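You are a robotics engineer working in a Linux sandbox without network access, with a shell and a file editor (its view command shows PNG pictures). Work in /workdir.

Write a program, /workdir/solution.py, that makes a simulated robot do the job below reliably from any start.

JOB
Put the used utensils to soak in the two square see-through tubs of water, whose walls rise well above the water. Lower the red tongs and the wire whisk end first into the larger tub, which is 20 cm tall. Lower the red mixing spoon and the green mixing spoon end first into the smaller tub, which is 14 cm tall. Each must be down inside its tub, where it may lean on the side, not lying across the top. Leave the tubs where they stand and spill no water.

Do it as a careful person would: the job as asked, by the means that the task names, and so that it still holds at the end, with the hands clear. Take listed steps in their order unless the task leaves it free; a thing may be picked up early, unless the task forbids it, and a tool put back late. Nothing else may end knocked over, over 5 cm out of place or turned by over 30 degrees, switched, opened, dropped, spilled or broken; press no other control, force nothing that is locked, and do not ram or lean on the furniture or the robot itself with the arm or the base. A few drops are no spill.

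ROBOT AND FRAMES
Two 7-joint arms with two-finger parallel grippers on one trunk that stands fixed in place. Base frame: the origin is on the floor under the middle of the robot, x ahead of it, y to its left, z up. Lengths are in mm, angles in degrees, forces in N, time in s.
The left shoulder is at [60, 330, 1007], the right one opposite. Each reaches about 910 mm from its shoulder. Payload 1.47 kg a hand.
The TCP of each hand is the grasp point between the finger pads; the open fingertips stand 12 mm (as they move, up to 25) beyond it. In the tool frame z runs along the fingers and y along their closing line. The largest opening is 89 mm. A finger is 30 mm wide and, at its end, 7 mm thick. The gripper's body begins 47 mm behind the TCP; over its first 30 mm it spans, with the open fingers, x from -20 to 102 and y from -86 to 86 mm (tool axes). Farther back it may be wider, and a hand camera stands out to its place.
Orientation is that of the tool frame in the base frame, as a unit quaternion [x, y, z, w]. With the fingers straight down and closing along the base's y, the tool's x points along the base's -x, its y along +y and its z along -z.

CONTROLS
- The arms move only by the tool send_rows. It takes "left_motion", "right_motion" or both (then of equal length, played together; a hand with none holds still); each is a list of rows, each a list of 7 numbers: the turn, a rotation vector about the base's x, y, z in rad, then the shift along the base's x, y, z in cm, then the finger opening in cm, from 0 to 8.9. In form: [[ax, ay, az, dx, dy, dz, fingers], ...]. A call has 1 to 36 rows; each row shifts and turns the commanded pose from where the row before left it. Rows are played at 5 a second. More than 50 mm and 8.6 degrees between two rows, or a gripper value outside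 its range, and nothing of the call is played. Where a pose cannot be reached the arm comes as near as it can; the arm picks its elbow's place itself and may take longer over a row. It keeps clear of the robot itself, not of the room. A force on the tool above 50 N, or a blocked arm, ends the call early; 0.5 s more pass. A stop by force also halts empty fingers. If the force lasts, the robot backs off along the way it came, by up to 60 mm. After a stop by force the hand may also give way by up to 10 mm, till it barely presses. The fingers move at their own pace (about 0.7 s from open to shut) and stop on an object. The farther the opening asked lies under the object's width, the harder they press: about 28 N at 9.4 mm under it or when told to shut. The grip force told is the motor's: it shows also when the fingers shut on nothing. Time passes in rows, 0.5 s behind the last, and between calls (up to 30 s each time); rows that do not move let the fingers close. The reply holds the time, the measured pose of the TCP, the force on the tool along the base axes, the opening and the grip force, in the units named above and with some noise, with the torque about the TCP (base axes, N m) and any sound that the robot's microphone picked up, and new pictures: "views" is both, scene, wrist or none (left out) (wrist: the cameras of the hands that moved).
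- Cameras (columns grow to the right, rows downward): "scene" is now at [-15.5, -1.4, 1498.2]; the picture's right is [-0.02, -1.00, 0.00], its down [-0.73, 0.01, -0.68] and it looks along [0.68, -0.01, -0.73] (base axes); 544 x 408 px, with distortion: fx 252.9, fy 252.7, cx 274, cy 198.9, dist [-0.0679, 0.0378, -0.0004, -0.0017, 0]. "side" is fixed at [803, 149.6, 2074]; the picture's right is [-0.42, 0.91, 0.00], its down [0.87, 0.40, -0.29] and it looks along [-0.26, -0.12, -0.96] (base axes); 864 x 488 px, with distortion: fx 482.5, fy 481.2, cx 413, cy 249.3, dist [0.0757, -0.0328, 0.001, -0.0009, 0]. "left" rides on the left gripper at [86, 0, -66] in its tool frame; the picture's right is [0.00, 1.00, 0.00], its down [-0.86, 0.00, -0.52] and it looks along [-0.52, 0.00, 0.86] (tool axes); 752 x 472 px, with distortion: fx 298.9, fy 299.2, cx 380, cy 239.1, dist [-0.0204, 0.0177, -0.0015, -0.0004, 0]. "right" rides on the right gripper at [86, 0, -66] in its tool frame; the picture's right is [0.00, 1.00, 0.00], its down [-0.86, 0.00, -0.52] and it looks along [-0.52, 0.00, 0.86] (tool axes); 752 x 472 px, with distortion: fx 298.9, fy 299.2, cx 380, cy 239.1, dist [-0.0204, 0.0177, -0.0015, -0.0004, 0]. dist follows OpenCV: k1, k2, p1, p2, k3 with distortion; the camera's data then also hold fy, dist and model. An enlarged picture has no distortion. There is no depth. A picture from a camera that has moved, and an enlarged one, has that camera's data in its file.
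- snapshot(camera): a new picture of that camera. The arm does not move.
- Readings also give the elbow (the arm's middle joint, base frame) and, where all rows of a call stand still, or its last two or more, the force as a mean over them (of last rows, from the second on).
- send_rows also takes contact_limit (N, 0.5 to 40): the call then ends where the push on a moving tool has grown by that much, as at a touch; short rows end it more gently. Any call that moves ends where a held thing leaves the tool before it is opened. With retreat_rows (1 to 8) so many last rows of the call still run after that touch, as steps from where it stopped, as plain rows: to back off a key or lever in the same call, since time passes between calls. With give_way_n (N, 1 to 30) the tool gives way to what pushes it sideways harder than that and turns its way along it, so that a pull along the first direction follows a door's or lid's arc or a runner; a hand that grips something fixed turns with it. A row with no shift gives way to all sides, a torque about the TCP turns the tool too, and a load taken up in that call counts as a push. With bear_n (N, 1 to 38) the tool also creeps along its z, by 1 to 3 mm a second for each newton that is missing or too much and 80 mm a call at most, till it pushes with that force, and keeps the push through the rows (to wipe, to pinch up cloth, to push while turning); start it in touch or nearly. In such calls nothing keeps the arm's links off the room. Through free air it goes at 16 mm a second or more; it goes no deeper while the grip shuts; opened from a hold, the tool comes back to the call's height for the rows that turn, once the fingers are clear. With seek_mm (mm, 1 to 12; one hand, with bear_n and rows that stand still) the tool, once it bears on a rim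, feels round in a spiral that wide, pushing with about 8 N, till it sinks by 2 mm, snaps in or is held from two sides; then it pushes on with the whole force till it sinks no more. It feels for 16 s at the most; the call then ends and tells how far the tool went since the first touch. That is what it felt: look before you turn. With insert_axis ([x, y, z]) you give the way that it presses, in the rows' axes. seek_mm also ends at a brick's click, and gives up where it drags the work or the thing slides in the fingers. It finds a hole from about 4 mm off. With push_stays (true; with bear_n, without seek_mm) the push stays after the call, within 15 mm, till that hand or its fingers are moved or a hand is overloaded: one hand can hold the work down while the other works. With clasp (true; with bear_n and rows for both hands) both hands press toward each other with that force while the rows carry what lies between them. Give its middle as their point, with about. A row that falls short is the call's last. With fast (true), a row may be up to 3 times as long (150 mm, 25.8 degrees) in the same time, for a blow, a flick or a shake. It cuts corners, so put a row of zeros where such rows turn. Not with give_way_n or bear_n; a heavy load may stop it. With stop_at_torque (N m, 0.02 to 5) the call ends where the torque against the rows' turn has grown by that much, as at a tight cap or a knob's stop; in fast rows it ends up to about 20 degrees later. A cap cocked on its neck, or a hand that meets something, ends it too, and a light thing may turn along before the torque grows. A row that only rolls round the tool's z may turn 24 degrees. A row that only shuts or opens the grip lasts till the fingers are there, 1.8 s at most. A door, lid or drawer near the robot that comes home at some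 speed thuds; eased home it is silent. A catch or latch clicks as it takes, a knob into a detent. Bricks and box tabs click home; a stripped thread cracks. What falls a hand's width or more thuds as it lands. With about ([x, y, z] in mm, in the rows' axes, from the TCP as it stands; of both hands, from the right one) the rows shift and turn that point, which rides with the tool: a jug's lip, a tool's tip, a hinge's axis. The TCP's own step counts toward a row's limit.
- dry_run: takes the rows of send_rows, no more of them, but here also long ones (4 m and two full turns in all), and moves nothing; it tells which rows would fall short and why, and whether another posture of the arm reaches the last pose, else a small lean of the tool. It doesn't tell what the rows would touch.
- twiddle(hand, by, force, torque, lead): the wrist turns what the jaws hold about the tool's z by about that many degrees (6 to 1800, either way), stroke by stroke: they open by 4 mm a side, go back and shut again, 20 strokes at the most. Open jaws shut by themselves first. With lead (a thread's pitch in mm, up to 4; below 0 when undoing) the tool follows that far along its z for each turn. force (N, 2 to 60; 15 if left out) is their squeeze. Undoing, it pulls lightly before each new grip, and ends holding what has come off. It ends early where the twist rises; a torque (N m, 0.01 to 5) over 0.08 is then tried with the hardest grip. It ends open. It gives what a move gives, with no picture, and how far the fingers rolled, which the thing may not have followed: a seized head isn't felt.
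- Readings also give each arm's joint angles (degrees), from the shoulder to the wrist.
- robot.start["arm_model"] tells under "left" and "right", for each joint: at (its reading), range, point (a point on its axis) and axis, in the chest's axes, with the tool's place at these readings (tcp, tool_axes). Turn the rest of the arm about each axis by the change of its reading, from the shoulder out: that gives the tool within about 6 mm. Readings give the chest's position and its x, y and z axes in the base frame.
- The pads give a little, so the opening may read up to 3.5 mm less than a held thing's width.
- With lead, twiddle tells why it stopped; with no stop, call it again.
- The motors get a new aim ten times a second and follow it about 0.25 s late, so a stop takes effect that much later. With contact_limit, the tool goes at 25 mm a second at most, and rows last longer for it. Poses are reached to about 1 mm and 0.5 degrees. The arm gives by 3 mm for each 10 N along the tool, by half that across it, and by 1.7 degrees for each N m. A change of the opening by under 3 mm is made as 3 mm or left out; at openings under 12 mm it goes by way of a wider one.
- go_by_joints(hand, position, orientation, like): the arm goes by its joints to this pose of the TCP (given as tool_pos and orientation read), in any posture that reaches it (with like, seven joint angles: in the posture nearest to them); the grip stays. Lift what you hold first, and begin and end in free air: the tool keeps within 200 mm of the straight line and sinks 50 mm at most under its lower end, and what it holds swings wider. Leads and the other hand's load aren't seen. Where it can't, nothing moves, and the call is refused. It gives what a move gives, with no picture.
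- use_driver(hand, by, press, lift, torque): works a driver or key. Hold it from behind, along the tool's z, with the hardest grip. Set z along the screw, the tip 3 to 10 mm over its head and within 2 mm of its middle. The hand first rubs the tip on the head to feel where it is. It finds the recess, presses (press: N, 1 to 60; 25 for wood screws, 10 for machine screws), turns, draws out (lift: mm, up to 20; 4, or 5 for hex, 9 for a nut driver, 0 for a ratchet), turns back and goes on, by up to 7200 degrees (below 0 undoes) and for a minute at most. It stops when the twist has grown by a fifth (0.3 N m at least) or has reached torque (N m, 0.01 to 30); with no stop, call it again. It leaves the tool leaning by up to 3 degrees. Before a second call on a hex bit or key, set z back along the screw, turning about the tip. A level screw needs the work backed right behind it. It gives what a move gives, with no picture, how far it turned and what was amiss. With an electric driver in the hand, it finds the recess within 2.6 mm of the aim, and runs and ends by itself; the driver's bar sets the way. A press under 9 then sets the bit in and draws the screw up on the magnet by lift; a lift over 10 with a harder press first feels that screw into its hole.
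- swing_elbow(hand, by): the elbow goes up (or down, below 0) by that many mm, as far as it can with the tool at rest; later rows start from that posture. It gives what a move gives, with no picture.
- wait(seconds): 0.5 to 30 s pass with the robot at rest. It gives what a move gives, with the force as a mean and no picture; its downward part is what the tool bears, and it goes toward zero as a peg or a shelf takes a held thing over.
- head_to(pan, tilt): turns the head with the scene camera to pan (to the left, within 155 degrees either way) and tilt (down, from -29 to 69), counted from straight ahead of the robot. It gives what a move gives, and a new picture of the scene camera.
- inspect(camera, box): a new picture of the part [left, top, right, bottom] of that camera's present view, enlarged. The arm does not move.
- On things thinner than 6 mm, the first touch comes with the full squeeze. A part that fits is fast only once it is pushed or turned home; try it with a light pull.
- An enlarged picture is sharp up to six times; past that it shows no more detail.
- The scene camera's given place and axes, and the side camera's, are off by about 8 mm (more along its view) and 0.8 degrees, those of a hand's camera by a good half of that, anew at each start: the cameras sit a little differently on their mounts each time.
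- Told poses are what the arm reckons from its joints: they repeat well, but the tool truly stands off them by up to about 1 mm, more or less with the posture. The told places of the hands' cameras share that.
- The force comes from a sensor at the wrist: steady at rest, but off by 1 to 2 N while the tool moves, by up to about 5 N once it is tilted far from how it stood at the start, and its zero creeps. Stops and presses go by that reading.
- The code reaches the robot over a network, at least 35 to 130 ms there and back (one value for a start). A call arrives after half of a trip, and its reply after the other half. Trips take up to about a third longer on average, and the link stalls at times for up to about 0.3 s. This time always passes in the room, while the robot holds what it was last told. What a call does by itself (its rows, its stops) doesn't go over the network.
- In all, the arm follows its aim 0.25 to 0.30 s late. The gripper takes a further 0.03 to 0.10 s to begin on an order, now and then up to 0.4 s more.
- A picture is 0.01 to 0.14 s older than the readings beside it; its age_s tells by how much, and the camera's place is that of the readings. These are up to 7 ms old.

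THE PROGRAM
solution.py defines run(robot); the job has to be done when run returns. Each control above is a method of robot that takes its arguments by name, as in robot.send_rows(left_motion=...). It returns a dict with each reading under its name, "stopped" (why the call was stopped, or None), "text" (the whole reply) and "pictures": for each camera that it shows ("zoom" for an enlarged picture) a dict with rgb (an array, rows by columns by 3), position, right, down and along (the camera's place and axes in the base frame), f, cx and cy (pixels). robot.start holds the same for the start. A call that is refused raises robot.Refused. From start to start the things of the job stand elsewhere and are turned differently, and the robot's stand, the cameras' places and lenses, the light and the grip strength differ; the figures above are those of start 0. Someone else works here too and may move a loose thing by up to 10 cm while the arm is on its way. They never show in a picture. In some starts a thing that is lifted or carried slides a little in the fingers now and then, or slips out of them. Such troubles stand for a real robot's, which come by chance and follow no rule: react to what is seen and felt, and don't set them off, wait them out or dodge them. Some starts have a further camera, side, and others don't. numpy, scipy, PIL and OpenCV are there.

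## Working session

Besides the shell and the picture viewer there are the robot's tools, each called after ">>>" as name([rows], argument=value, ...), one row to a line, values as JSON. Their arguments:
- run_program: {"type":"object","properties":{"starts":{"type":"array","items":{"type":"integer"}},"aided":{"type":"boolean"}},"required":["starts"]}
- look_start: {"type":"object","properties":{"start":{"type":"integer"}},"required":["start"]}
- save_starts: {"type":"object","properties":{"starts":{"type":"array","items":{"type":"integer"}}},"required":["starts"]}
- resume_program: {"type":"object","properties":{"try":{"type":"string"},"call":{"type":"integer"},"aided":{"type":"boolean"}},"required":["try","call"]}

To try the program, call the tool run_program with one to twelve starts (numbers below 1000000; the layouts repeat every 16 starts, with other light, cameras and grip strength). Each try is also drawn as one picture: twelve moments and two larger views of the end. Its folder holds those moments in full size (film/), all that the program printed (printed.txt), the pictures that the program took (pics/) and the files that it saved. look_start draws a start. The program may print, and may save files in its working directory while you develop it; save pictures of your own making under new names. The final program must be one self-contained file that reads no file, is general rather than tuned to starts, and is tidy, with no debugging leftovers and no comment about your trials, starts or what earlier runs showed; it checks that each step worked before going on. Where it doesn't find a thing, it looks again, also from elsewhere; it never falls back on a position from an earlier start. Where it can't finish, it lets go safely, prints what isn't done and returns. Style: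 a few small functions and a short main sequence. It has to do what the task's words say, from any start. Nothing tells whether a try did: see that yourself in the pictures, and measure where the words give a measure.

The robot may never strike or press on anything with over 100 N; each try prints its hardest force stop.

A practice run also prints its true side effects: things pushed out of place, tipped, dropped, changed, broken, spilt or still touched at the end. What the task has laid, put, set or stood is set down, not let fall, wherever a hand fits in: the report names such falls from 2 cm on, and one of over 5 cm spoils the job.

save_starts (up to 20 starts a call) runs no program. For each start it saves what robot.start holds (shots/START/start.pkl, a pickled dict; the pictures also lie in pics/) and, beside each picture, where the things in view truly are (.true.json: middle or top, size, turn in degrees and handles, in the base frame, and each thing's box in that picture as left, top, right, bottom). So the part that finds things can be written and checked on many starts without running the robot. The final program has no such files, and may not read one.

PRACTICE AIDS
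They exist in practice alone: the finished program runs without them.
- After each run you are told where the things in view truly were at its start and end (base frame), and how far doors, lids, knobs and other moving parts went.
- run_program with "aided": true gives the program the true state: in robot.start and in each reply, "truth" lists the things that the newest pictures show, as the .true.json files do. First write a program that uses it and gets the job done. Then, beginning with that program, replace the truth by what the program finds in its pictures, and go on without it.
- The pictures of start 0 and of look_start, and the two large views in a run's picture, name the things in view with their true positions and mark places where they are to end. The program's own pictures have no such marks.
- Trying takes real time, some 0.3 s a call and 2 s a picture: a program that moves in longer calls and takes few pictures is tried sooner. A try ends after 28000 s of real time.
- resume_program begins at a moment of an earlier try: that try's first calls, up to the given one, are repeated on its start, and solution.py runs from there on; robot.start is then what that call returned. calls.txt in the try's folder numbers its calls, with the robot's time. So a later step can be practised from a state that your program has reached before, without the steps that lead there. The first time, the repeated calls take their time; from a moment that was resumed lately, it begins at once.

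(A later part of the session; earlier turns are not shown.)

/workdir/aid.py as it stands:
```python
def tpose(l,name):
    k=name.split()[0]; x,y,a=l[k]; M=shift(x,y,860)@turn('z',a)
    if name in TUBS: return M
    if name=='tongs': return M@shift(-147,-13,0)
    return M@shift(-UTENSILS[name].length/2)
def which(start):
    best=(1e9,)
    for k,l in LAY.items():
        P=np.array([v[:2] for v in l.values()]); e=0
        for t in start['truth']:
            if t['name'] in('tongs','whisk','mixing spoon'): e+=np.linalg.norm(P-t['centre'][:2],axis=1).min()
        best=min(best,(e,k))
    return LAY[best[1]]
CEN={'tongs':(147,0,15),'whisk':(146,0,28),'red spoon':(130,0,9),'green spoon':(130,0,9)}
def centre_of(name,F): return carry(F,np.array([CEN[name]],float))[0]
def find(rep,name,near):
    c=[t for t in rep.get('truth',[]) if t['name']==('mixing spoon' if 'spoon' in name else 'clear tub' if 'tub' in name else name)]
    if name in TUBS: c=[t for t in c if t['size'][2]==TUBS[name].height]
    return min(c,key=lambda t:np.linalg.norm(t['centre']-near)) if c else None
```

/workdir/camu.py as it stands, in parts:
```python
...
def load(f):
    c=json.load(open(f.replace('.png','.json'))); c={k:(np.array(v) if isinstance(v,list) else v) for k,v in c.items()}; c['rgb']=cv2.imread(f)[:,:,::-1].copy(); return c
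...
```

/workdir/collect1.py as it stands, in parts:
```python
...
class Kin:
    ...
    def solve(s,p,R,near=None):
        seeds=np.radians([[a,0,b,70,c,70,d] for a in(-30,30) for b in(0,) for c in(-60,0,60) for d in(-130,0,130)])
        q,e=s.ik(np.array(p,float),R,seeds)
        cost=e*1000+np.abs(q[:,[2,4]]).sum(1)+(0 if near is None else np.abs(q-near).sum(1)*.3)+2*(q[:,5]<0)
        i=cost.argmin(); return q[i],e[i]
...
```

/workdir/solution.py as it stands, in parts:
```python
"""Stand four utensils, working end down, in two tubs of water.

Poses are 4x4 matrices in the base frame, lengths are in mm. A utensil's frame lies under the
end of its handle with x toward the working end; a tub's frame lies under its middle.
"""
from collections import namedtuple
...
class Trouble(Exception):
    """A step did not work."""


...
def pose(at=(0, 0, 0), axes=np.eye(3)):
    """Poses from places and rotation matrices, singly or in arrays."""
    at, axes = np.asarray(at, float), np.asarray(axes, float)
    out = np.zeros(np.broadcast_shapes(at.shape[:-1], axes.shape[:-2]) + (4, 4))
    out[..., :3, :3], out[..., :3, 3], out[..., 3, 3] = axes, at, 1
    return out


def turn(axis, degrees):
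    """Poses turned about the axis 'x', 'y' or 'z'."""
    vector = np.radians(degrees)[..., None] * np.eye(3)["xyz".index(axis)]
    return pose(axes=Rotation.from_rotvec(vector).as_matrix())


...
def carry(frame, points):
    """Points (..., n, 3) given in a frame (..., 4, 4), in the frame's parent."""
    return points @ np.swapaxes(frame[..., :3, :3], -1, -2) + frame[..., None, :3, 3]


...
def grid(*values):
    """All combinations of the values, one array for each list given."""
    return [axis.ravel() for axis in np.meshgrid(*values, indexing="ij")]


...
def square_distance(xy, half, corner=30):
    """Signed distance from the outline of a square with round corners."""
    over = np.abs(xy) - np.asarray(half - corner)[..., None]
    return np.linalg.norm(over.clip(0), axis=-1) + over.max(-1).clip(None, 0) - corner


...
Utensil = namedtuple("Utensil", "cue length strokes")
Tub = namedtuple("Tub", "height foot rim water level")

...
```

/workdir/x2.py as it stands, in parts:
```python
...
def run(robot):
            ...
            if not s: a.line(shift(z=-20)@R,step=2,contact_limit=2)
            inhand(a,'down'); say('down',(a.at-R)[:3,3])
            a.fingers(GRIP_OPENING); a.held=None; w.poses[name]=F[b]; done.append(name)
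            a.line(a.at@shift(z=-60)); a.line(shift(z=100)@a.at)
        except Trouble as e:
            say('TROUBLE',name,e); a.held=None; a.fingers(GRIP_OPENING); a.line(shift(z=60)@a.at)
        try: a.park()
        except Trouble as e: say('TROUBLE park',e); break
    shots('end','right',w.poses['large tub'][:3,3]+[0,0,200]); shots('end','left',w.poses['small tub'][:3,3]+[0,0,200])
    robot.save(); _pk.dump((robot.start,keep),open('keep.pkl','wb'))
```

View /workdir/my/a.png

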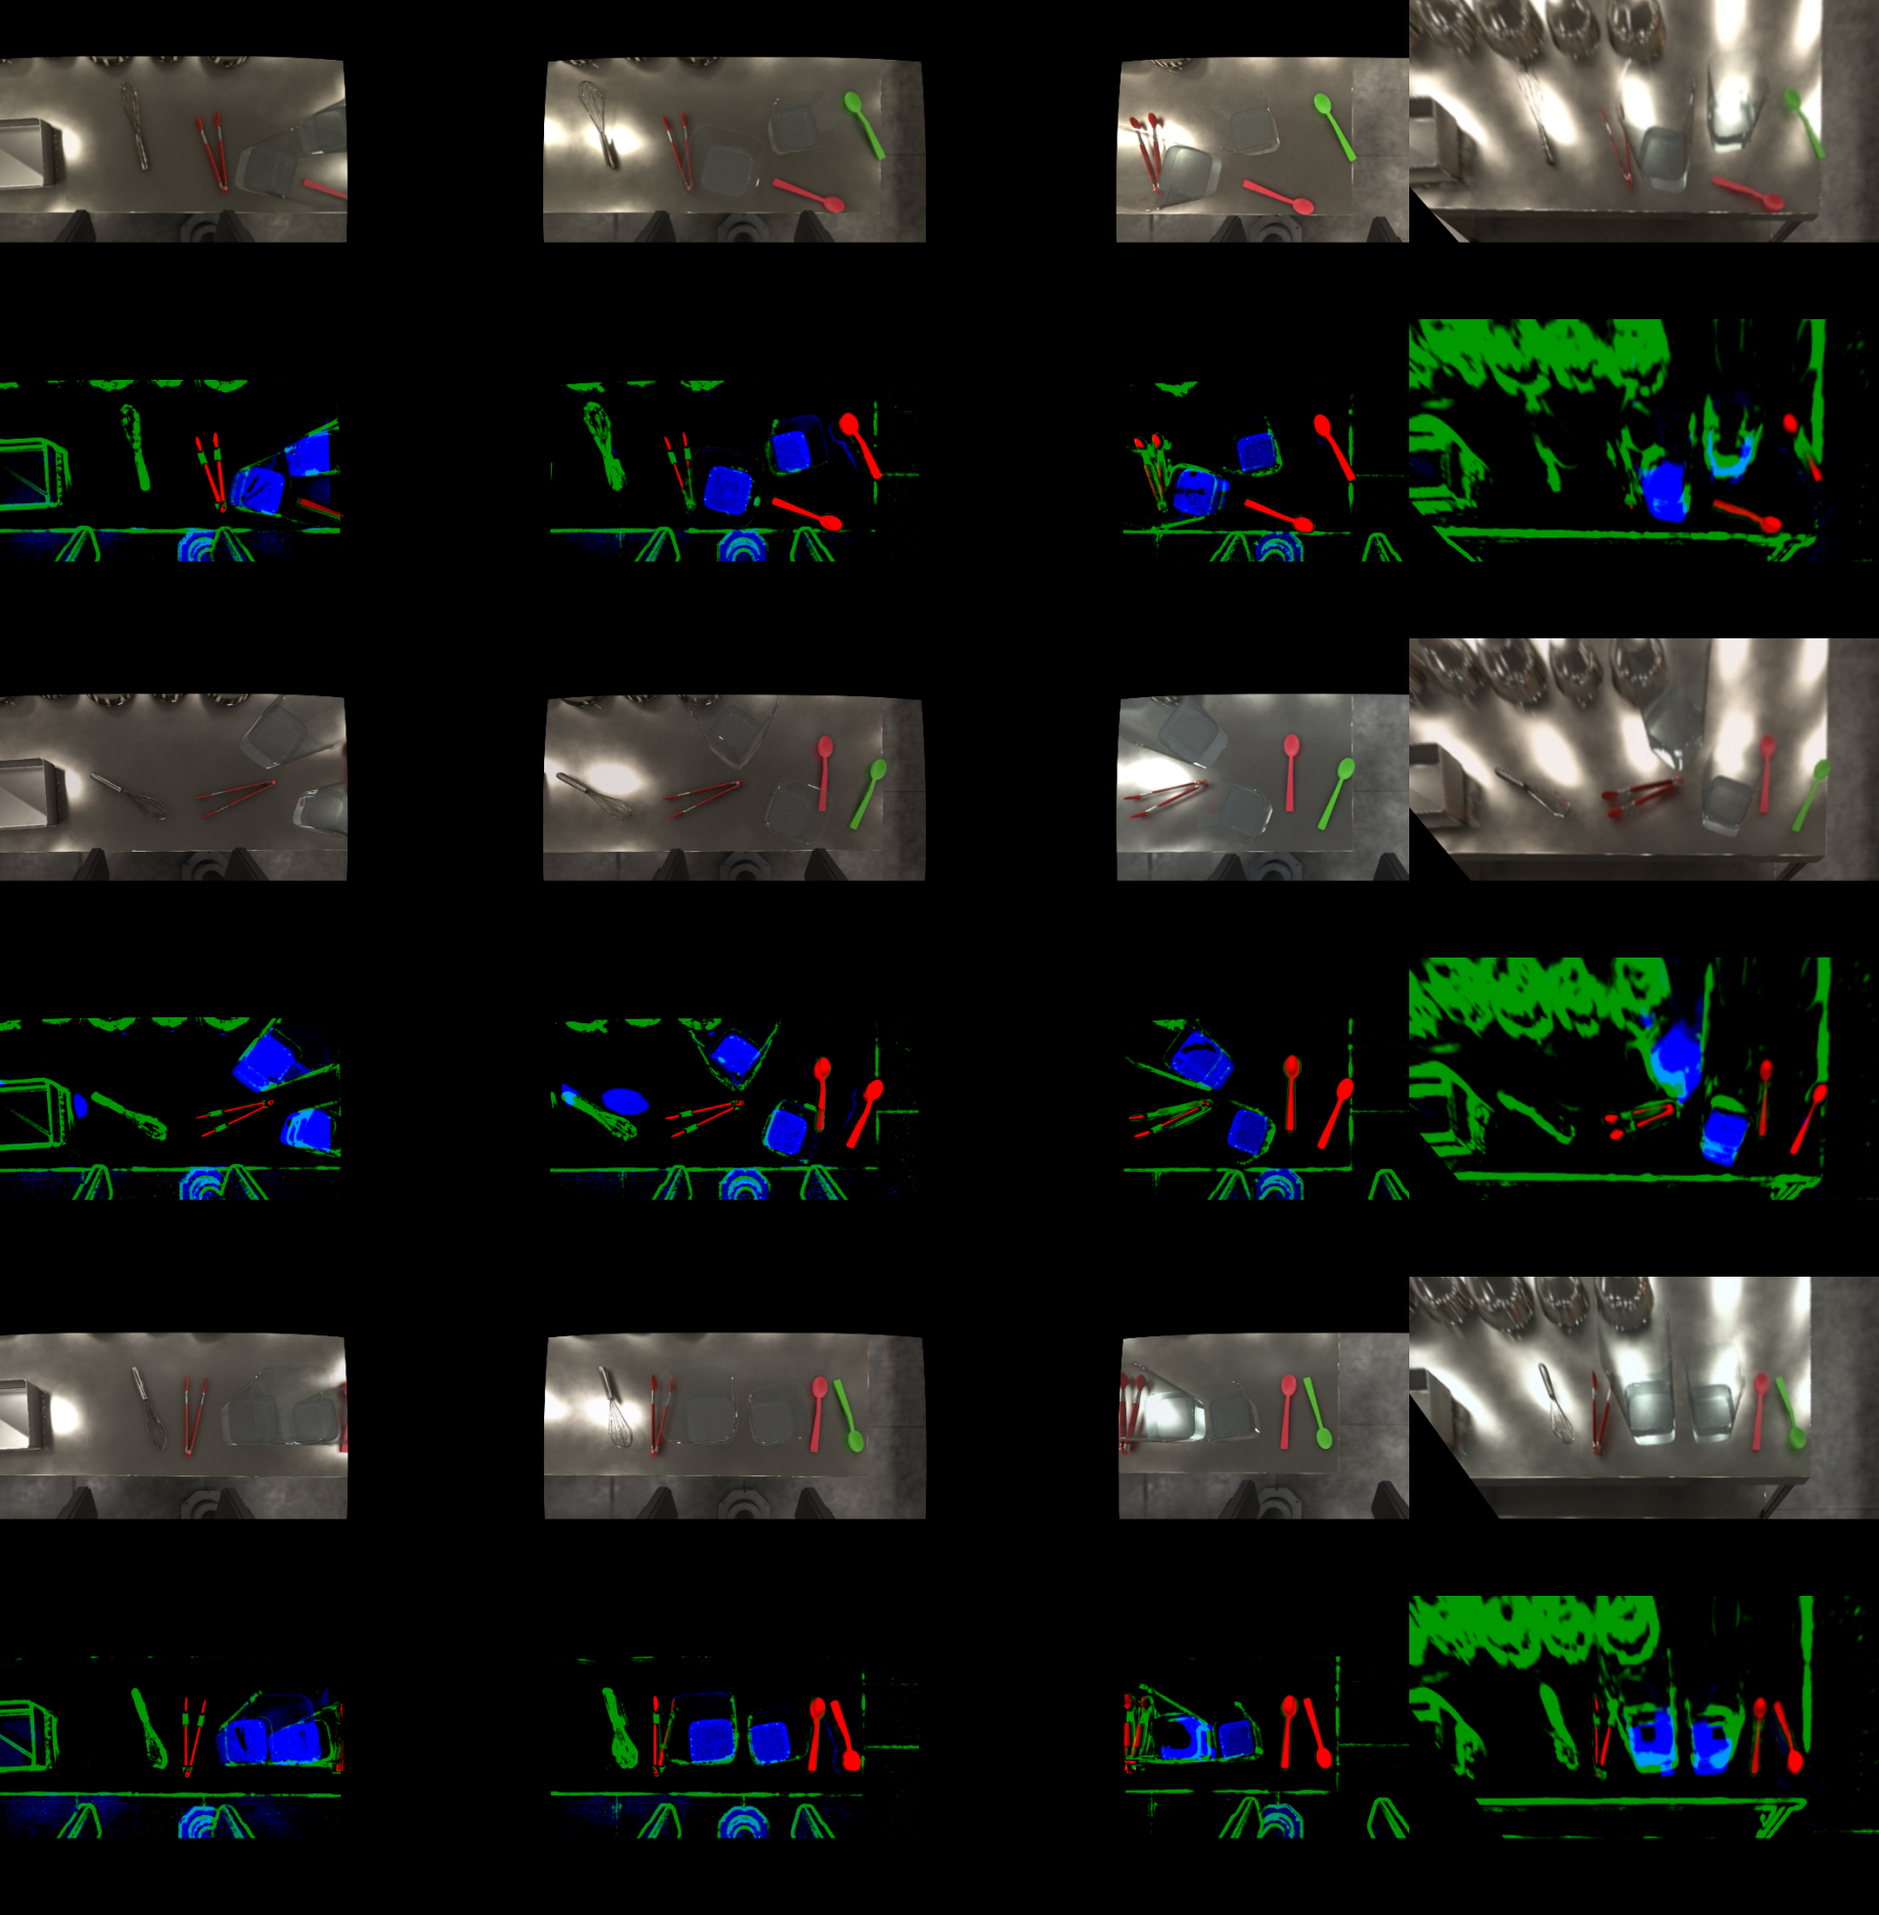

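```bash
cd /workdir && cp -r src src_v1 && python3 - <<'EOF'
import pickle,numpy as np
st=pickle.load(open('shots/0/start.pkl','rb')); print(st['arm_model']['left']['range'])
EOF
cat > src/a_geo.py <<'EOF'
"""Stand four utensils, working end down, in two tubs of water.

Poses are 4x4 matrices in the base frame, lengths are in mm. A utensil's frame lies under the
end of its handle with x toward the working end; a tub's frame lies under its middle.
"""
from collections import namedtuple

import cv2
import numpy as np
from scipy.optimize import least_squares, minimize
from scipy.spatial import ConvexHull, cKDTree
from scipy.spatial.transform import Rotation

RANDOM = np.random.default_rng(0)


class Trouble(Exception):
    """A step did not work."""


# ---------------------------------------------------------------- geometry

def pose(at=(0, 0, 0), axes=np.eye(3)):
    """Poses from places and rotation matrices, singly or in arrays."""
    at, axes = np.asarray(at, float), np.asarray(axes, float)
    out = np.zeros(np.broadcast_shapes(at.shape[:-1], axes.shape[:-2]) + (4, 4))
    out[..., :3, :3], out[..., :3, 3], out[..., 3, 3] = axes, at, 1
    return out


def shift(x=0, y=0, z=0):
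    return pose(np.stack(np.broadcast_arrays(x, y, z), -1))


def spin(vectors):
    """Poses turned by rotation vectors."""
    matrices = Rotation.from_rotvec(np.reshape(vectors, (-1, 3))).as_matrix()
    return pose(axes=matrices.reshape(np.shape(vectors) + (3,)))


def turn(axis, degrees):
    """Poses turned about the axis 'x', 'y' or 'z'."""
    return spin(np.radians(degrees)[..., None] * np.eye(3)["xyz".index(axis)])


def twist(start, end):
    """The rotation vectors that turn the start poses into the end poses."""
    return Rotation.from_matrix(end[..., :3, :3] @ start[..., :3, :3].swapaxes(-1, -2)).as_rotvec()


def blend(start, end, count):
    """Paths (paths, count, 4, 4) of even steps from the start poses to the end poses."""
    part = np.linspace(0, 1, count + 1)[1:, None]
    path = spin(part * twist(start, end)[:, None]) @ start[..., None, :, :]
    path[..., :3, 3] = start[..., None, :3, 3] + part * (end - start)[:, None, :3, 3]
    return path


def carry(frame, points):
    """Points (..., n, 3) given in a frame (..., 4, 4), in the frame's parent."""
    return points @ frame[..., :3, :3].swapaxes(-1, -2) + frame[..., None, :3, 3]


def placed(frame, balls):
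    """Balls (x, y, z, radius) given in a frame, in the frame's parent."""
    centres = carry(frame, balls[..., :3])
    return np.concatenate([centres, np.broadcast_to(balls[..., 3:], centres.shape[:-1] + (1,))], -1)


def bottom(balls):
    return (balls[..., 2] - balls[..., 3]).min(-1)


def norm(vectors):
    return np.linalg.norm(vectors, axis=-1)


def unit(vectors):
    return vectors / norm(vectors)[..., None]


def grid(*values):
    """All combinations of the values, one array for each list given."""
    return [axis.ravel() for axis in np.meshgrid(*values, indexing="ij")]


def chain(*nodes, step=12):
    """Balls strung along a line through the nodes."""
    nodes = np.array(nodes, float)
    run = np.r_[0, np.cumsum(norm(np.diff(nodes[:, :3], axis=0)))]
    places = np.linspace(0, run[-1], int(run[-1] / step) + 2)
    return np.stack([np.interp(places, run, column) for column in nodes.T], 1)


def square_distance(xy, half, corner=30):
    """Signed distance from the outline of a square with round corners."""
    over = np.abs(xy) - np.asarray(half - corner)[..., None]
    return norm(over.clip(0)) + over.max(-1).clip(None, 0) - corner


# ---------------------------------------------------------------- the things

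# weight is in N; balance, and the range for the grip, are measured from the handle's end.
Utensil = namedtuple("Utensil", "tub cue length weight balance grip strokes")
# foot, rim and water are half widths; level is the water's depth.
Tub = namedtuple("Tub", "height foot rim water level")

TONGS = [[(7, 0, 22, 7), (18, 0, 22, 8)],
         [(38, -8, 15, 3.5), (275, -33, 15, 3.5)], [(38, 8, 15, 3.5), (275, 33, 15, 3.5)]]
WHISK = [[(11, 0, 12, 11.5), (116, 0, 19, 8.5)], [(130, 0, 20, 6), (240, 0, 28, 31), (266, 0, 29, 27)]]
SPOON = [[(9, 0, 4, 11.5), (130, 0, 14, 6.5), (184, 0, 11, 5.5)],
         [(198, 0, 11, 16), (220, 0, 11, 26), (243, 0, 11, 17)]]
UTENSILS = {"tongs": Utensil("large tub", "red", 278, 1.5, 140, (44, 80), TONGS),
            "whisk": Utensil("large tub", "wire", 293, 1.3, 195, (38, 70), WHISK),
            "red spoon": Utensil("small tub", "red", 260, 0.9, 125, (58, 100), SPOON),
            "green spoon": Utensil("small tub", "green", 260, 0.9, 125, (58, 100), SPOON)}
TUBS = {"large tub": Tub(200, 76, 85, 75, 55), "small tub": Tub(140, 66, 75, 66, 45)}


def balls_of(name, step=12):
    return np.vstack([chain(*stroke, step=step) for stroke in UTENSILS[name].strokes])


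def spine(name, along):
    """Frames on a utensil's centre line, so far from the handle's end."""
    balls = balls_of(name)
    balls = balls[balls[:, 0].argsort()]
    return shift(along, 0, np.interp(along, balls[:, 0], balls[:, 2]))


def head_of(name):
    """The frame in the middle of a utensil's working end."""
    return spine(name, UTENSILS[name].length - 25)


EOF
cat > src/c_arm.py <<'EOF'
# ---------------------------------------------------------------- the robot's shape and the room

JOINT_LOW = np.radians([-110, -65, -75, 30, -160, -50, -170])
JOINT_HIGH = np.radians([110, 95, 75, 152, 160, 142, 170])
PARKED = np.radians([-56, 6, 0, 90, 80, 127, -104])
CAMERA = shift(86, 0, -66) @ turn("y", -31.2) @ turn("z", 90)
OPEN, AJAR = 89, 54
FINGER_BALLS = 12


def fingertips(opening):
    """The outer corners of the fingertips in the tool frame; they swing forward as they close."""
    beyond = np.sqrt(55 ** 2 - (opening / 2 - 9) ** 2) - 30
    return np.stack(grid((-15, 15), (-opening / 2 - 7, opening / 2 + 7), (beyond,)), 1)


def hand_balls(opening):
    """Balls that cover the hand in its tool frame, those of the fingers first."""
    tip, half = fingertips(opening)[0, 2], opening / 2
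    fingers = [(x, side * (half + r - 2), tip - back, r)
               for side in (-1, 1) for x in (-9, 9) for back, r in ((6, 6), (22, 8), (42, 10))]
    knuckles = [(0, side * y, z, 20) for side in (-1, 1)
                for y, z in ((half + 18, tip - 64), (38 + 0.33 * opening, -72), (48, -92))]
    body = [(0, y, z, r) for y in (-18, 18) for z, r in ((-70, 24), (-95, 38), (-130, 42))]
    camera = [(86, y, -66, 22) for y in (-12, 12)] + [(70, 0, -95, 16), (52, 0, -120, 16)]
    return np.array(fingers + knuckles + body + camera + [(0, 0, -175, 52)], float)


class Kinematics:
    """Forward and inverse kinematics of one arm, for many postures at once."""

    def __init__(self, start, side):
        model = start["arm_model"][side]
        chest = pose(start["chest position"], np.transpose(start["chest axes"]))
        self.zero = np.radians(model["at"])
        self.axes = unit(np.array(model["axis"]) @ chest[:3, :3].T)
        self.points = carry(chest, np.array(model["point"]))
        tool_axes = Rotation.from_matrix(np.transpose(model["tool_axes"])).as_matrix()
        self.tool = chest @ pose(model["tcp"], tool_axes)

    def bearing(self, places):
        """The directions from the shoulder to places, in radians about the vertical."""
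        away = places - self.points[0]
        return np.arctan2(away[..., 1], away[..., 0])

    def forward(self, joints):
        """Tool poses, and a point on each joint's axis and its direction."""
        frame, points, axes = np.tile(np.eye(4), (len(joints), 1, 1)), [], []
        for point, axis, angle in zip(self.points, self.axes, (joints - self.zero).T):
            points.append(frame[:, :3, :3] @ point + frame[:, :3, 3])
            axes.append(frame[:, :3, :3] @ axis)
            swing = Rotation.from_rotvec(angle[:, None] * axis).as_matrix()
            frame = frame @ pose(point - swing @ point, swing)
        return frame @ self.tool, np.stack(points, 1), np.stack(axes, 1)

    def nearer(self, joints, goals, ease):
        """One step of the joints toward tool poses, eased away from their ends; and the miss before it."""
        tool, points, axes = self.forward(joints)
        miss = np.c_[(goals - tool)[:, :3, 3] / 300, twist(tool, goals)][..., None]
        jacobian = np.dstack([np.cross(axes, tool[:, None, :3, 3] - points) / 300, axes]).swapaxes(1, 2)
        away = -ease * (0.25 * off_middle(joints) ** 9 + 0.05 * joints * np.eye(7)[2])[..., None]
        square = jacobian @ jacobian.swapaxes(1, 2) + 1e-3 * np.eye(6)
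        step = (jacobian.swapaxes(1, 2) @ np.linalg.solve(square, miss - jacobian @ away) + away)[..., 0]
        return joints + step / (np.abs(step).max(1, keepdims=True) / 0.4).clip(1), norm(miss[..., 0])

    def inverse(self, goals, joints=None):
        """Postures for tool poses, near the given ones or else easy ones, and whether they reach."""
        if joints is None:
            joints = np.tile(np.radians([0, 5, 0, 80, 0, 70, 0]), (len(goals), 1))
            joints[:, 0] = self.bearing(goals[:, :3, 3] - 150 * goals[:, :3, 2]) * self.axes[0, 2]
            for count in range(34):
                joints, _ = self.nearer(joints, goals, ease=1)
                roll = (joints[:, 6] + np.pi) % (2 * np.pi) - np.pi
                joints = joints.clip(JOINT_LOW, JOINT_HIGH)
                joints[:, 6] = roll if count < 20 else joints[:, 6]
        for _ in range(7):
            joints, miss = self.nearer(joints, goals, ease=0)
            joints = joints.clip(JOINT_LOW, JOINT_HIGH)
        return joints, miss < 0.004

    def links(self, joints):
        """Tool poses, and balls that cover the upper arm, the forearm and the wrist."""
        tool, points, axes = self.forward(joints)
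        shoulder, elbow, wrist = points[:, 1], points[:, 3], points[:, 4]
        heel = wrist + axes[:, 4] * ((elbow - wrist) * axes[:, 4]).sum(1, keepdims=True)
        centres = [(shoulder + elbow) / 2, elbow, *np.linspace(heel, wrist, 6),
                   tool[:, :3, 3] - 225 * tool[:, :3, 2]]
        radii = np.broadcast_to(np.c_[[90, 100, 90, 80, 65, 62, 65, 72, 55]], (len(joints), 9, 1))
        return tool, np.dstack([np.stack(centres, 1), radii])


def off_middle(joints):
    """How far joints are from the middle of their range, from -1 to 1."""
    return (2 * joints - JOINT_HIGH - JOINT_LOW) / (JOINT_HIGH - JOINT_LOW)


class World:
    """What is known of the table and the things on it."""

    def __init__(self):
        self.table, self.edges, self.poses = 0, None, {}
        self.solids = {"mast": chain((-20, 0, 750, 80), (-20, 0, 1560, 90), step=60)}

    def set_table(self, height):
        self.poses = {name: shift(z=height - self.table) @ frame for name, frame in self.poses.items()}
        self.table = height

    def outline_table(self):
        """The table reaches at least as far as the things that lie on it."""
        spots = [carry(self.poses[name], spine(name, np.array([50, 210]))[:, :3, 3]) for name in UTENSILS]
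        spots += [carry(self.poses[name], np.stack(grid((-55, 55), (-55, 55), (0,)), 1)) for name in TUBS]
        self.edges = ConvexHull(np.vstack(spots)[:, :2]).equations

    def overhang(self, places):
        return (places[..., :2] @ self.edges[:, :2].T + self.edges[:, 2]).max(-1)

    def room(self, balls, but=()):
        """The free room around each ball, with some things left out; the table does not count."""
        solids = {name: placed(frame, balls_of(name) + (0, 0, 0, 4))
                  for name, frame in self.poses.items() if name in UTENSILS} | self.solids
        others = np.vstack([solid for name, solid in solids.items() if name not in but])
        reach, nearest = cKDTree(others[:, :3]).query(balls[..., :3], k=2)
        room = (reach - others[nearest, 3]).min(-1)
        for name in TUBS.keys() & self.poses.keys():
            tub, local = TUBS[name], carry(np.linalg.inv(self.poses[name]), balls[..., :3])
            half = np.interp(local[..., 2], (0, tub.height), (tub.foot, tub.rim))
            wall = square_distance(local[..., :2], half - 2)
            room = np.minimum(room, np.hypot(wall, (local[..., 2] - tub.height).clip(0)) - 2)
        return room - balls[..., 3]

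    def hand_room(self, tools, opening, but):
        """The least free room around the hand at each tool pose; the fingers may touch the table."""
        balls = placed(tools, hand_balls(opening))
        return np.minimum(self.room(balls, but).min(-1), bottom(balls[..., FINGER_BALLS:, :]) - self.table)


EOF
cat > src/d_plan.py <<'EOF'
# ---------------------------------------------------------------- planning

HOVER, OVER_RIM = 120, 35
Plan = namedtuple("Plan", "cost arm opening hold joints path stand")
NO_PLAN = Plan(np.inf, *[None] * 6)


def cramped(room, wish, least):
    """A cost for having less room than wished for; endless under the least that will do."""
    return np.where(room < least, np.inf, ((wish - room).clip(0) / (wish - least)) ** 2)


def draw(costs, count):
    """Indices drawn at random, the cheap ones most often."""
    if not np.isfinite(costs).any():
        raise Trouble("there is no way to do it")
    odds = np.exp(costs.min() - costs)
    return RANDOM.choice(len(costs), count, p=odds / odds.sum())


def sweep(arm, joints, paths, opening, name):
    """Follow paths of tool poses from postures: the last postures, and the costs of the worst steps."""
    joints, worst = np.broadcast_to(joints, (len(paths), 7)).copy(), np.zeros(len(paths))
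    for tools in paths.swapaxes(0, 1):
        live = np.isfinite(worst)
        if live.any():
            moved, reached = arm.inverse(tools[live], joints[live])
            cost = (off_middle(moved) ** 12).sum(1) + (np.abs(moved - joints[live]).max(1) / 0.7) ** 4
            cost += cramped(arm.rooms(moved, opening, name), 28, 9)
            joints[live], worst[live] = moved, np.where(reached, np.maximum(worst[live], cost), np.inf)
    return joints, worst


def grasps(name, places, tilts):
    """Tool poses in the utensil's frame that pinch it just over the table, and their costs."""
    along, tilt, roll, flip = grid(places, tilts, (-10, 0, 10) if name == "tongs" else (0,), (0, 180))
    tools = spine(name, along) @ turn("x", roll) @ turn("y", 180 - tilt) @ turn("z", flip)
    back = (carry(tools, fingertips(24))[..., 2].min(1) - 1) / tools[:, 2, 2]
    lever = UTENSILS[name].weight * (along - UTENSILS[name].balance)
    cost = (np.where(tilt < 0, tilt / 12, (tilt - 15) / 45)) ** 2 + (roll / 12) ** 2 + (lever / 200) ** 2
    return tools @ shift(z=-back), cost


def picks(arm, name, tools, opening):
    """Postures at grasping tool poses and over them, and the costs of picking there."""
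    low, reached = arm.inverse(tools)
    high, cost = sweep(arm, low, shift(z=np.linspace(0, HOVER, 4)) @ tools[:, None], opening, name)
    return low, high, np.where(reached, cost, np.inf)


def leanings(name, inset, rolls):
    """Poses in its tub's frame of a utensil that stands on the floor and passes so far from the rim."""
    tub = TUBS[UTENSILS[name].tub]
    x, y, side, roll = grid(*[np.linspace(-1, 1, 7) * (tub.foot - inset - 6)] * 2,
                            np.radians(np.arange(0, 360, 15)), rolls)
    way = np.c_[np.cos(side), np.sin(side)]
    rim = way * (tub.rim - inset) / np.abs(way).max(1, keepdims=True) ** 0.75
    down = unit(np.c_[x - rim[:, 0], y - rim[:, 1], np.full(len(x), 25 - tub.height)])
    across = unit(np.cross(down, np.c_[way, 0 * x]))
    frames = pose(np.c_[x, y, 0 * x], np.dstack([down, across, np.cross(down, across)]))
    frames = frames @ turn("x", roll) @ np.linalg.inv(head_of(name))
    frames = frames[((down[:, :2] * way).sum(1) < -0.15) & (norm(np.cross(down[:, :2], way)[:, None]) < 0.25)]
    return shift(z=4 - bottom(placed(frames, balls_of(name)))) @ frames


def stands(world, name, count=2500):
    """Poses in which a utensil can be lowered into its tub and let go, and their costs."""
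    tub_name, balls = UTENSILS[name].tub, balls_of(name, 18)
    frames = leanings(name, 28, np.arange(0, 360, 20))
    frames = frames[RANDOM.choice(len(frames), count, replace=False)]
    sweeps = placed(shift(z=np.linspace(0, TUBS[tub_name].height, 6)) @ frames[:, None], balls)
    sweeps = placed(world.poses[tub_name], sweeps)
    cost = cramped(world.room(sweeps, UTENSILS).min((1, 2)), 22, 7)
    cost += cramped(world.room(sweeps, [name]).min((1, 2)), 12, -10)
    return world.poses[tub_name] @ frames, cost


def release_costs(arm, name, frames, holds):
    """The costs of letting go at these poses: the hand's room, and the weight that twists the grip."""
    tools, utensil = frames @ holds, UTENSILS[name]
    lever = carry(frames, spine(name, utensil.balance)[None, :3, 3])[:, 0] - tools[:, :3, 3]
    torque = utensil.weight * np.cross(lever, tools[:, :3, 1])[:, 2]
    room = arm.world.hand_room(tools, AJAR, [name, arm.side])
    return cramped(room, 28, 10) + (torque / 70) ** 4 + cramped(-tools[:, 2, 2], 0.3, 0)


def lowerings(name, frames, holds):
    """Tool paths from over the rim down to these poses of the utensil, and away again."""
    tools = frames @ holds
    over, back = shift(z=TUBS[UTENSILS[name].tub].height + OVER_RIM) @ tools, tools @ shift(z=-70)
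    return np.concatenate([over[:, None], blend(over, tools, 4), blend(tools, back, 2),
                           blend(back, shift(z=60) @ back, 1)], 1)


def raisings(arm, name, frames):
    """Paths of a utensil: tipped up on its working end, lifted, and carried to over these poses.

    While it lies flat the table bears its working end, so that it does not swing in the fingers.
    """
    world, head, count = arm.world, head_of(name), len(frames)
    start = world.poses[name] @ head
    end = shift(z=TUBS[UTENSILS[name].tub].height + OVER_RIM) @ frames @ head
    swing = arm.bearing(start[:3, 3]) - arm.bearing(end[:, :3, 3])
    swing = np.degrees(swing) * RANDOM.uniform(0, 1.5, count) + RANDOM.normal(0, 25, count)
    rising = blend(start, pose(start[:3, 3], (turn("z", swing) @ end)[:, :3, :3]), 10)
    sunk = world.table - bottom(placed(rising @ np.linalg.inv(head), balls_of(name)))
    rising = shift(z=sunk.clip(0) + np.linspace(1, 10, 10)) @ rising
    high = shift(z=RANDOM.choice([0, 0, 50, 100], count)) @ end
    lifted = shift(z=high[:, 2, 3] - rising[:, -1, 2, 3]) @ rising[:, -1]
    path = [rising, blend(rising[:, -1], lifted, 3), blend(lifted, high, 6), end[:, None]]
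    return np.concatenate(path, 1) @ np.linalg.inv(head)


def load_costs(world, name, paths):
    """The costs of the room that a carried utensil has along its paths."""
    balls = balls_of(name, 20)
    at_first = world.room(placed(world.poses[name], balls), [name]).min()
    room = world.room(placed(paths, balls), [name]).min(2)
    return cramped(room, 30, min(8, at_first - 3)).mean(1) * 2


def plan_soak(arm, name):
    """The cheapest way found for an arm to take a utensil from the table to its tub."""
    holds, costs = grasps(name, np.linspace(*UTENSILS[name].grip, 5), np.arange(-15, 46, 5))
    low, high, pick_costs = picks(arm, name, arm.world.poses[name] @ holds, AJAR)
    costs += pick_costs
    frames, stand_costs = stands(arm.world, name)
    hold, stand = draw(costs, 6000), draw(stand_costs, 6000)
    costs = costs[hold] + stand_costs[stand] + release_costs(arm, name, frames[stand], holds[hold])
    tried = np.unique(draw(costs / 2, 1500))
    ends = lowerings(name, frames[stand[tried]], holds[hold[tried]])
    reached = arm.inverse(ends[:, 0])[1] & arm.inverse(ends[:, 4])[1]
    tried = tried[draw(np.where(reached, costs[tried] / 2, np.inf), 700)]
    hold, frames, costs = hold[tried], frames[stand[tried]], costs[tried]
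    paths = raisings(arm, name, frames)
    costs += load_costs(arm.world, name, paths)
    paths = paths @ holds[hold, None]
    over, carry_costs = sweep(arm, low[hold], paths, AJAR, name)
    costs += carry_costs + sweep(arm, over, lowerings(name, frames, holds[hold]), AJAR, name)[1]
    best = costs.argmin()
    return Plan(costs[best], arm, AJAR, holds[hold[best]], high[hold[best]], paths[best], frames[best])


def best_plan(planner, arms, name):
    plans = [NO_PLAN]
    for arm in arms:
        try:
            plans.append(planner(arm, name))
        except Trouble:
            continue
    return min(plans, key=lambda plan: plan.cost)


EOF
cat > src/e_move.py <<'EOF'
# ---------------------------------------------------------------- moving

class Arm(Kinematics):
    """One arm with its hand: its readings and its moves."""

    def __init__(self, robot, side, world):
        super().__init__(robot.start, side)
        self.robot, self.side, self.world = robot, side, world
        self.reading, self.opening = dict(robot.start), OPEN
        self.note_place()

    def read(self, name):
        return np.array(self.reading[f"{self.side}_{name}"], float)

    @property
    def at(self):
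        return pose(self.read("tool_pos"), Rotation.from_quat(self.read("orientation")).as_matrix())

    @property
    def joints(self):
        return np.radians(self.read("joint angles"))

    def note_place(self):
        tool, links = self.links(self.joints[None])
        self.world.solids[self.side] = np.vstack([links[0], placed(tool[0], hand_balls(OPEN))])

    def rooms(self, joints, opening, name=None):
        """The least free room around the arm and the hand in each posture, one utensil left out."""
        tool, links = self.links(joints)
        but = [name, self.side]
        hand = placed(tool, hand_balls(opening))[:, ::2, None]
        own = norm(hand[..., :3] - links[:, None, :5, :3]) - hand[..., 3] - links[:, None, :5, 3]
        return np.min([self.world.hand_room(tool, opening, but), self.world.room(links, but).min(1),
                       bottom(links[:, 1:]) - self.world.table, own.min((1, 2)) + 20], 0)


EOF
cat > t3.py <<'EOF'
import json,pickle,time,sys,glob
exec(''.join(open(f).read() for f in sorted(glob.glob('src/*.py'))))
np.set_printoptions(suppress=True,precision=0,linewidth=200)
LAY=json.load(open('layouts.json')); exec(open('aid.py').read())
st=pickle.load(open('shots/0/start.pkl','rb'))
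for h in('left','right'): st[h+'_joint angles']=np.degrees(PARKED)
class R: start=st
def describe(G):
    z=G[:3,2]; c=G[:3,3]+z*20
    return 's%3.0f t%3.0f r%3.0f %s'%(c[0],np.degrees(np.arcsin(z[0])),np.degrees(np.arctan2(z[1],-z[2])),'back ' if G[0,0]<0 else 'front')
def setup(s):
    l=LAY[str(s)]; w=World(); w.table=860; w.poses={n:tpose(l,n) for n in [*UTENSILS,*TUBS]}; w.outline_table()
    return w,[Arm(R,h,w) for h in('left','right')]
if __name__=='__main__':
  for s in map(int,sys.argv[1:]):
    w,arms=setup(s); out=f'{s:2d}'
    for i,name in enumerate(UTENSILS):
        t0=time.time(); p=best_plan(plan_soak,arms[i//2:i//2+1],name)
        if not np.isfinite(p.cost): out+=' | NONE'+' '*39; w.poses.pop(name); continue
        F=p.stand; T=F@p.hold
        out+=' | %.1f %s l%2.0f p%2.0f %.0fs'%(p.cost,describe(p.hold),np.degrees(np.arccos(-F[2,0])),np.degrees(np.arcsin(-T[2,2])),time.time()-t0)
        w.poses[name]=F
    print(out,flush=True)
EOF
export OMP_NUM_THREADS=1; (python3 t3.py 0 1 2 3 4 5 6 7 > /tmp/a.txt 2>&1 &  python3 t3.py 8 9 10 11 12 13 14 15 > /tmp/b.txt 2>&1; wait); cat /tmp/a.txt /tmp/b.txt | cut -c1-220
```

```text
[[-175.0, 175.0], [-116.0, 118.0], [-175.0, 175.0], [-3.0, 181.0], [-175.0, 175.0], [-95.0, 178.0], [-175.0, 175.0]]
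<string>:443: DeprecationWarning: Arrays of 2-dimensional vectors are deprecated. Use arrays of 3-dimensional vectors instead. (deprecated in NumPy 2.0)
 0 | 0.7 s 45 t 10 r  0 back  l13 p21 2s | NONE                                        | 0.5 s 58 t 15 r  0 front l20 p11 1s | NONE                                       
 1 | 3.6 s 62 t  0 r-10 back  l22 p22 2s | 3.1 s 38 t  0 r  0 back  l13 p 7 2s | NONE                                        | 0.5 s 57 t 20 r  0 front l27 p46 1s
 2 | 0.8 s 45 t  5 r  0 back  l10 p14 2s | NONE                                        | 0.1 s 89 t 20 r  0 back  l18 p38 1s | 1.9 s 68 t 15 r  0 front l16 p12 2s
 3 | 4.4 s 45 t 10 r-10 front l14 p 0 1s | 1.8 s 47 t 30 r  0 back  l10 p27 2s | 0.7 s 67 t 25 r  0 front l12 p13 2s | 1.9 s 69 t  5 r  0 back  l12 p 9 1s
 4 | NONE                                        | 1.8 s 55 t 20 r  0 front l13 p 8 1s | 0.3 s 79 t 10 r  0 back  l17 p27 1s | 1.0 s 55 t 30 r  0 front l16 p15 1s
 5 | NONE                                        | 1.3 s 39 t 25 r  0 back  l14 p28 2s | 2.4 s 58 t 10 r  0 back  l24 p13 1s | NONE                                       
 6 | 1.7 s 45 t 30 r  0 back  l13 p23 2s | NONE                                        | 1.1 s 79 t 15 r  0 front l12 p 7 1s | 2.9 s 58 t 10 r  0 back  l29 p16 1s
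 7 | 2.5 s 53 t -5 r 10 back  l26 p21 2s | 2.7 s 55 t 30 r  0 front l10 p20 1s | 0.9 s 58 t 15 r  0 front l29 p44 1s | 2.3 s 55 t 30 r  0 front l12 p18 1s
<string>:443: DeprecationWarning: Arrays of 2-dimensional vectors are deprecated. Use arrays of 3-dimensional vectors instead. (deprecated in NumPy 2.0)
 8 | NONE                                        | NONE                                        | 0.7 s 54 t 35 r  0 front l21 p25 1s | 2.5 s 68 t  0 r  0 back  l12 p11 1s
 9 | NONE                                        | 1.8 s 46 t 35 r  0 front l18 p24 1s | 1.6 s100 t 25 r  0 back  l16 p40 1s | 0.4 s 67 t 25 r  0 front l15 p13 1s
10 | NONE                                        | 1.6 s 55 t 30 r  0 front l14 p17 1s | NONE                                        | 0.8 s 58 t 15 r  0 front l29 p42 1s
11 | NONE                                        | 1.2 s 47 t 25 r  0 back  l14 p19 1s | 2.7 s 58 t 10 r  0 front l38 p48 1s | 1.4 s 57 t 20 r  0 back  l12 p26 1s
12 | 2.9 s 45 t 15 r  0 front l17 p15 2s | 5.2 s 37 t -5 r  0 back  l11 p 1 1s | 0.4 s 69 t 10 r  0 back  l12 p18 1s | 0.7 s 67 t 25 r  0 front l15 p22 1s
13 | 1.6 s 54 t 10 r  0 back  l14 p24 2s | 2.0 s 38 t  0 r  0 back  l13 p 7 2s | 0.3 s 56 t 25 r  0 front l18 p41 1s | NONE                                       
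14 | 3.5 s 44 t  0 r-10 back  l18 p18 2s | 1.5 s 47 t 20 r  0 back  l13 p17 2s | 0.9 s 68 t 20 r  0 front l19 p 7 1s | 1.4 s 68 t -5 r  0 back  l21 p14 1s
15 | 2.4 s 45 t 25 r  0 front l17 p13 2s | 2.1 s 47 t 15 r  0 back  l15 p14 1s | 0.4 s 57 t 20 r  0 front l18 p15 2s | 1.8 s 54 t 35 r  0 front l16 p20 1s
```

```bash
cd /workdir && sed -i 's/(norm(np.cross(down\[:, :2\], way)\[:, None\]) < 0.25)/(np.abs(down[:, 0] * way[:, 1] - down[:, 1] * way[:, 0]) < 0.25)/' src/d_plan.py && cat > t5.py <<'EOF'
from t3 import *
def diag(arm,name):
    o=''
    holds, costs = grasps(name, np.linspace(*UTENSILS[name].grip, 5), np.arange(-15, 46, 5))
    T=arm.world.poses[name] @ holds
    low, high, pick_costs = picks(arm, name, T, AJAR); r=arm.inverse(T)[1]
    o+=f'reach {r.sum()} room {(arm.rooms(low,AJAR,name)>9)[r].sum()} picks {np.isfinite(pick_costs).sum()}'
    costs += pick_costs
    try:
        frames, stand_costs = stands(arm.world, name); o+=f' stands {np.isfinite(stand_costs).sum()}'
        hold, stand = draw(costs, 6000), draw(stand_costs, 6000); o+=' '+describe(holds[costs.argmin()])+' %.1f'%costs.min()
        costs = costs[hold] + stand_costs[stand] + release_costs(arm, name, frames[stand], holds[hold]); o+=f' rel {np.isfinite(costs).sum()}'
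        tried = np.unique(draw(costs / 2, 1500))
        ends = lowerings(name, frames[stand[tried]], holds[hold[tried]])
        reached = arm.inverse(ends[:, 0])[1] & arm.inverse(ends[:, 4])[1]; o+=f' reached {reached.sum()}/{len(tried)}'
        tried = tried[draw(np.where(reached, costs[tried] / 2, np.inf), 700)]
        hold, frames, costs = hold[tried], frames[stand[tried]], costs[tried]
        paths = raisings(arm, name, frames)
        lc=load_costs(arm.world, name, paths); o+=f' load {np.isfinite(lc).sum()} |'
        paths = paths @ holds[hold, None]
        for k in (3,6,10,13,19,20): o+=' %d'%np.isfinite(sweep(arm, low[hold], paths[:,:k], AJAR, name)[1]+lc).sum()
    except Trouble: pass
    return o
for a in sys.argv[1:]:
    s,i=map(int,a.split(':')); w,arms=setup(s)
    for j,name in enumerate(UTENSILS):
        if j==i: print(s,name,LAY[str(s)][name.split()[0]],diag(arms[i//2],name)); break
        p=best_plan(plan_soak,arms[j//2:j//2+1],name) if j//2==i//2 else NO_PLAN
        if np.isfinite(p.cost): w.poses[name]=p.stand
        else: w.poses.pop(name)
EOF
export OMP_NUM_THREADS=1; python3 t5.py 0:1 0:3 1:2 2:1 4:0 5:0 5:3 6:1 8:0 8:1 9:0 10:0 10:2 11:0 13:3 3:0 12:1
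```

```text
0 whisk [818.0, 303.0, -97.0] reach 0 room 0 picks 0 stands 587
0 green spoon [506.0, -435.0, 12.0] reach 77 room 77 picks 77 stands 683 s100 t  5 r  0 front 0.1 rel 377 reached 12/368 load 197 | 178 132 113 106 9 9
1 red spoon [671.0, -236.0, -2.0] reach 130 room 40 picks 40 stands 2500 s100 t  0 r  0 front 0.1 rel 196 reached 100/195 load 391 | 16 8 7 1 1 1
2 whisk [654.0, 539.0, -172.0] reach 30 room 30 picks 16 stands 387 s 69 t-10 r  0 back  1.4 rel 0
4 tongs [610.0, 260.0, 13.0] reach 380 room 2 picks 0 stands 1468
5 tongs [671.0, 261.0, 177.0] reach 116 room 32 picks 8 stands 1516 s 62 t -5 r 10 back  2.3 rel 20 reached 5/20 load 161 | 0 0 0 0 0 0
5 green spoon [728.0, -321.0, 92.0] reach 122 room 116 picks 48 stands 630 s100 t  0 r  0 back  0.3 rel 87 reached 20/87 load 700 | 681 604 80 30 17 17
6 whisk [806.0, 364.0, 88.0] reach 0 room 0 picks 0 stands 804
8 tongs [663.0, 343.0, -6.0] reach 366 room 296 picks 234 stands 1512 s 81 t 10 r  0 front 0.3 rel 389 reached 121/379 load 213 | 83 53 18 2 1 1
8 whisk [687.0, 481.0, -161.0] reach 24 room 24 picks 10 stands 101 s 69 t-10 r  0 back  1.6 rel 0
9 tongs [595.0, 225.0, 0.0] reach 303 room 96 picks 70 stands 1490 s 54 t 15 r  0 back  0.9 rel 1019 reached 246/769 load 283 | 28 1 0 0 0 0
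10 tongs [652.0, 233.0, 3.0] reach 371 room 77 picks 60 stands 1508 s 79 t -5 r  0 front 0.4 rel 7 reached 4/7 load 139 | 0 0 0 0 0 0
10 red spoon [512.0, -344.0, 174.0] reach 107 room 9 picks 1 stands 2500 s 99 t-15 r  0 back  2.6 rel 0
11 tongs [652.0, 264.0, 5.0] reach 357 room 19 picks 8 stands 1499 s 79 t-10 r-10 front 2.2 rel 0
13 green spoon [762.0, -303.0, 177.0] reach 18 room 18 picks 4 stands 160 s 99 t-15 r  0 back  1.6 rel 0
3 tongs [811.0, 196.0, 1.0] reach 318 room 139 picks 94 stands 1521 s 72 t  5 r  0 front 0.4 rel 356 reached 159/340 load 597 | 57 17 15 1 1 1
12 whisk [645.0, 400.0, -156.0] reach 50 room 50 picks 34 stands 396 s 70 t  0 r  0 back  0.8 rel 33 reached 1/33 load 338 | 338 338 288 288 0 0
```

```bash
cd /workdir && python3 - <<'EOF'
from t3 import *
w,arms=setup(0); a=arms[0]; n=6000
R_=turn('z',RANDOM.uniform(-100,100,n))@turn('y',90+RANDOM.uniform(0,60,n))@turn('z',RANDOM.uniform(0,360,n))
T=shift(RANDOM.uniform(400,900,n),RANDOM.uniform(-100,300,n),RANDOM.uniform(1000,1400,n))@R_
t=time.time(); q,ok=a.inverse(T); print(time.time()-t)
for back in(200,240,280):
    d=norm(T[:,:3,3]-back*T[:,:3,2]-a.points[0]); print(back,[(k,round(ok[(d>=k)&(d<k+30)].mean(),2)) for k in range(210,800,30)])
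print(a.points)
EOF
```

```text
0.8935914039611816
200 [(210, np.float64(0.0)), (240, np.float64(0.0)), (270, np.float64(0.0)), (300, np.float64(0.35)), (330, np.float64(0.5)), (360, np.float64(0.91)), (390, np.float64(0.89)), (420, np.float64(0.91)), (450, np.float64(0.92)), (480, np.float64(0.96)), (510, np.float64(0.93)), (540, np.float64(0.95)), (570, np.float64(0.97)), (600, np.float64(0.93)), (630, np.float64(0.96)), (660, np.float64(0.87)), (690, np.float64(0.65)), (720, np.float64(0.15)), (750, np.float64(0.0)), (780, np.float64(0.0))]
240 [(210, np.float64(0.0)), (240, np.float64(0.0)), (270, np.float64(0.27)), (300, np.float64(0.36)), (330, np.float64(0.75)), (360, np.float64(0.84)), (390, np.float64(0.94)), (420, np.float64(0.89)), (450, np.float64(0.93)), (480, np.float64(0.94)), (510, np.float64(0.95)), (540, np.float64(0.97)), (570, np.float64(0.94)), (600, np.float64(0.95)), (630, np.float64(0.96)), (660, np.float64(0.95)), (690, np.float64(0.75)), (720, np.float64(0.03)), (750, np.float64(0.0)), (780, np.float64(0.0))]
280 [(210, np.float64(0.0)), (240, np.float64(0.26)), (270, np.float64(0.35)), (300, np.float64(0.53)), (330, np.float64(0.72)), (360, np.float64(0.93)), (390, np.float64(0.88)), (420, np.float64(0.92)), (450, np.float64(0.92)), (480, np.float64(0.94)), (510, np.float64(0.98)), (540, np.float64(0.95)), (570, np.float64(0.95)), (600, np.float64(0.96)), (630, np.float64(0.95)), (660, np.float64(0.94)), (690, np.float64(0.84)), (720, np.float64(0.11)), (750, np.float64(0.0)), (780, np.float64(0.0))]
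[[  60.  330. 1007.]
 [  60.  330. 1007.]
 [  -4.  377. 1289.]
 [  34.  343. 1303.]
 [ 249.  145. 1498.]
 [ 249.  145. 1498.]
 [ 306.   94. 1401.]]
```

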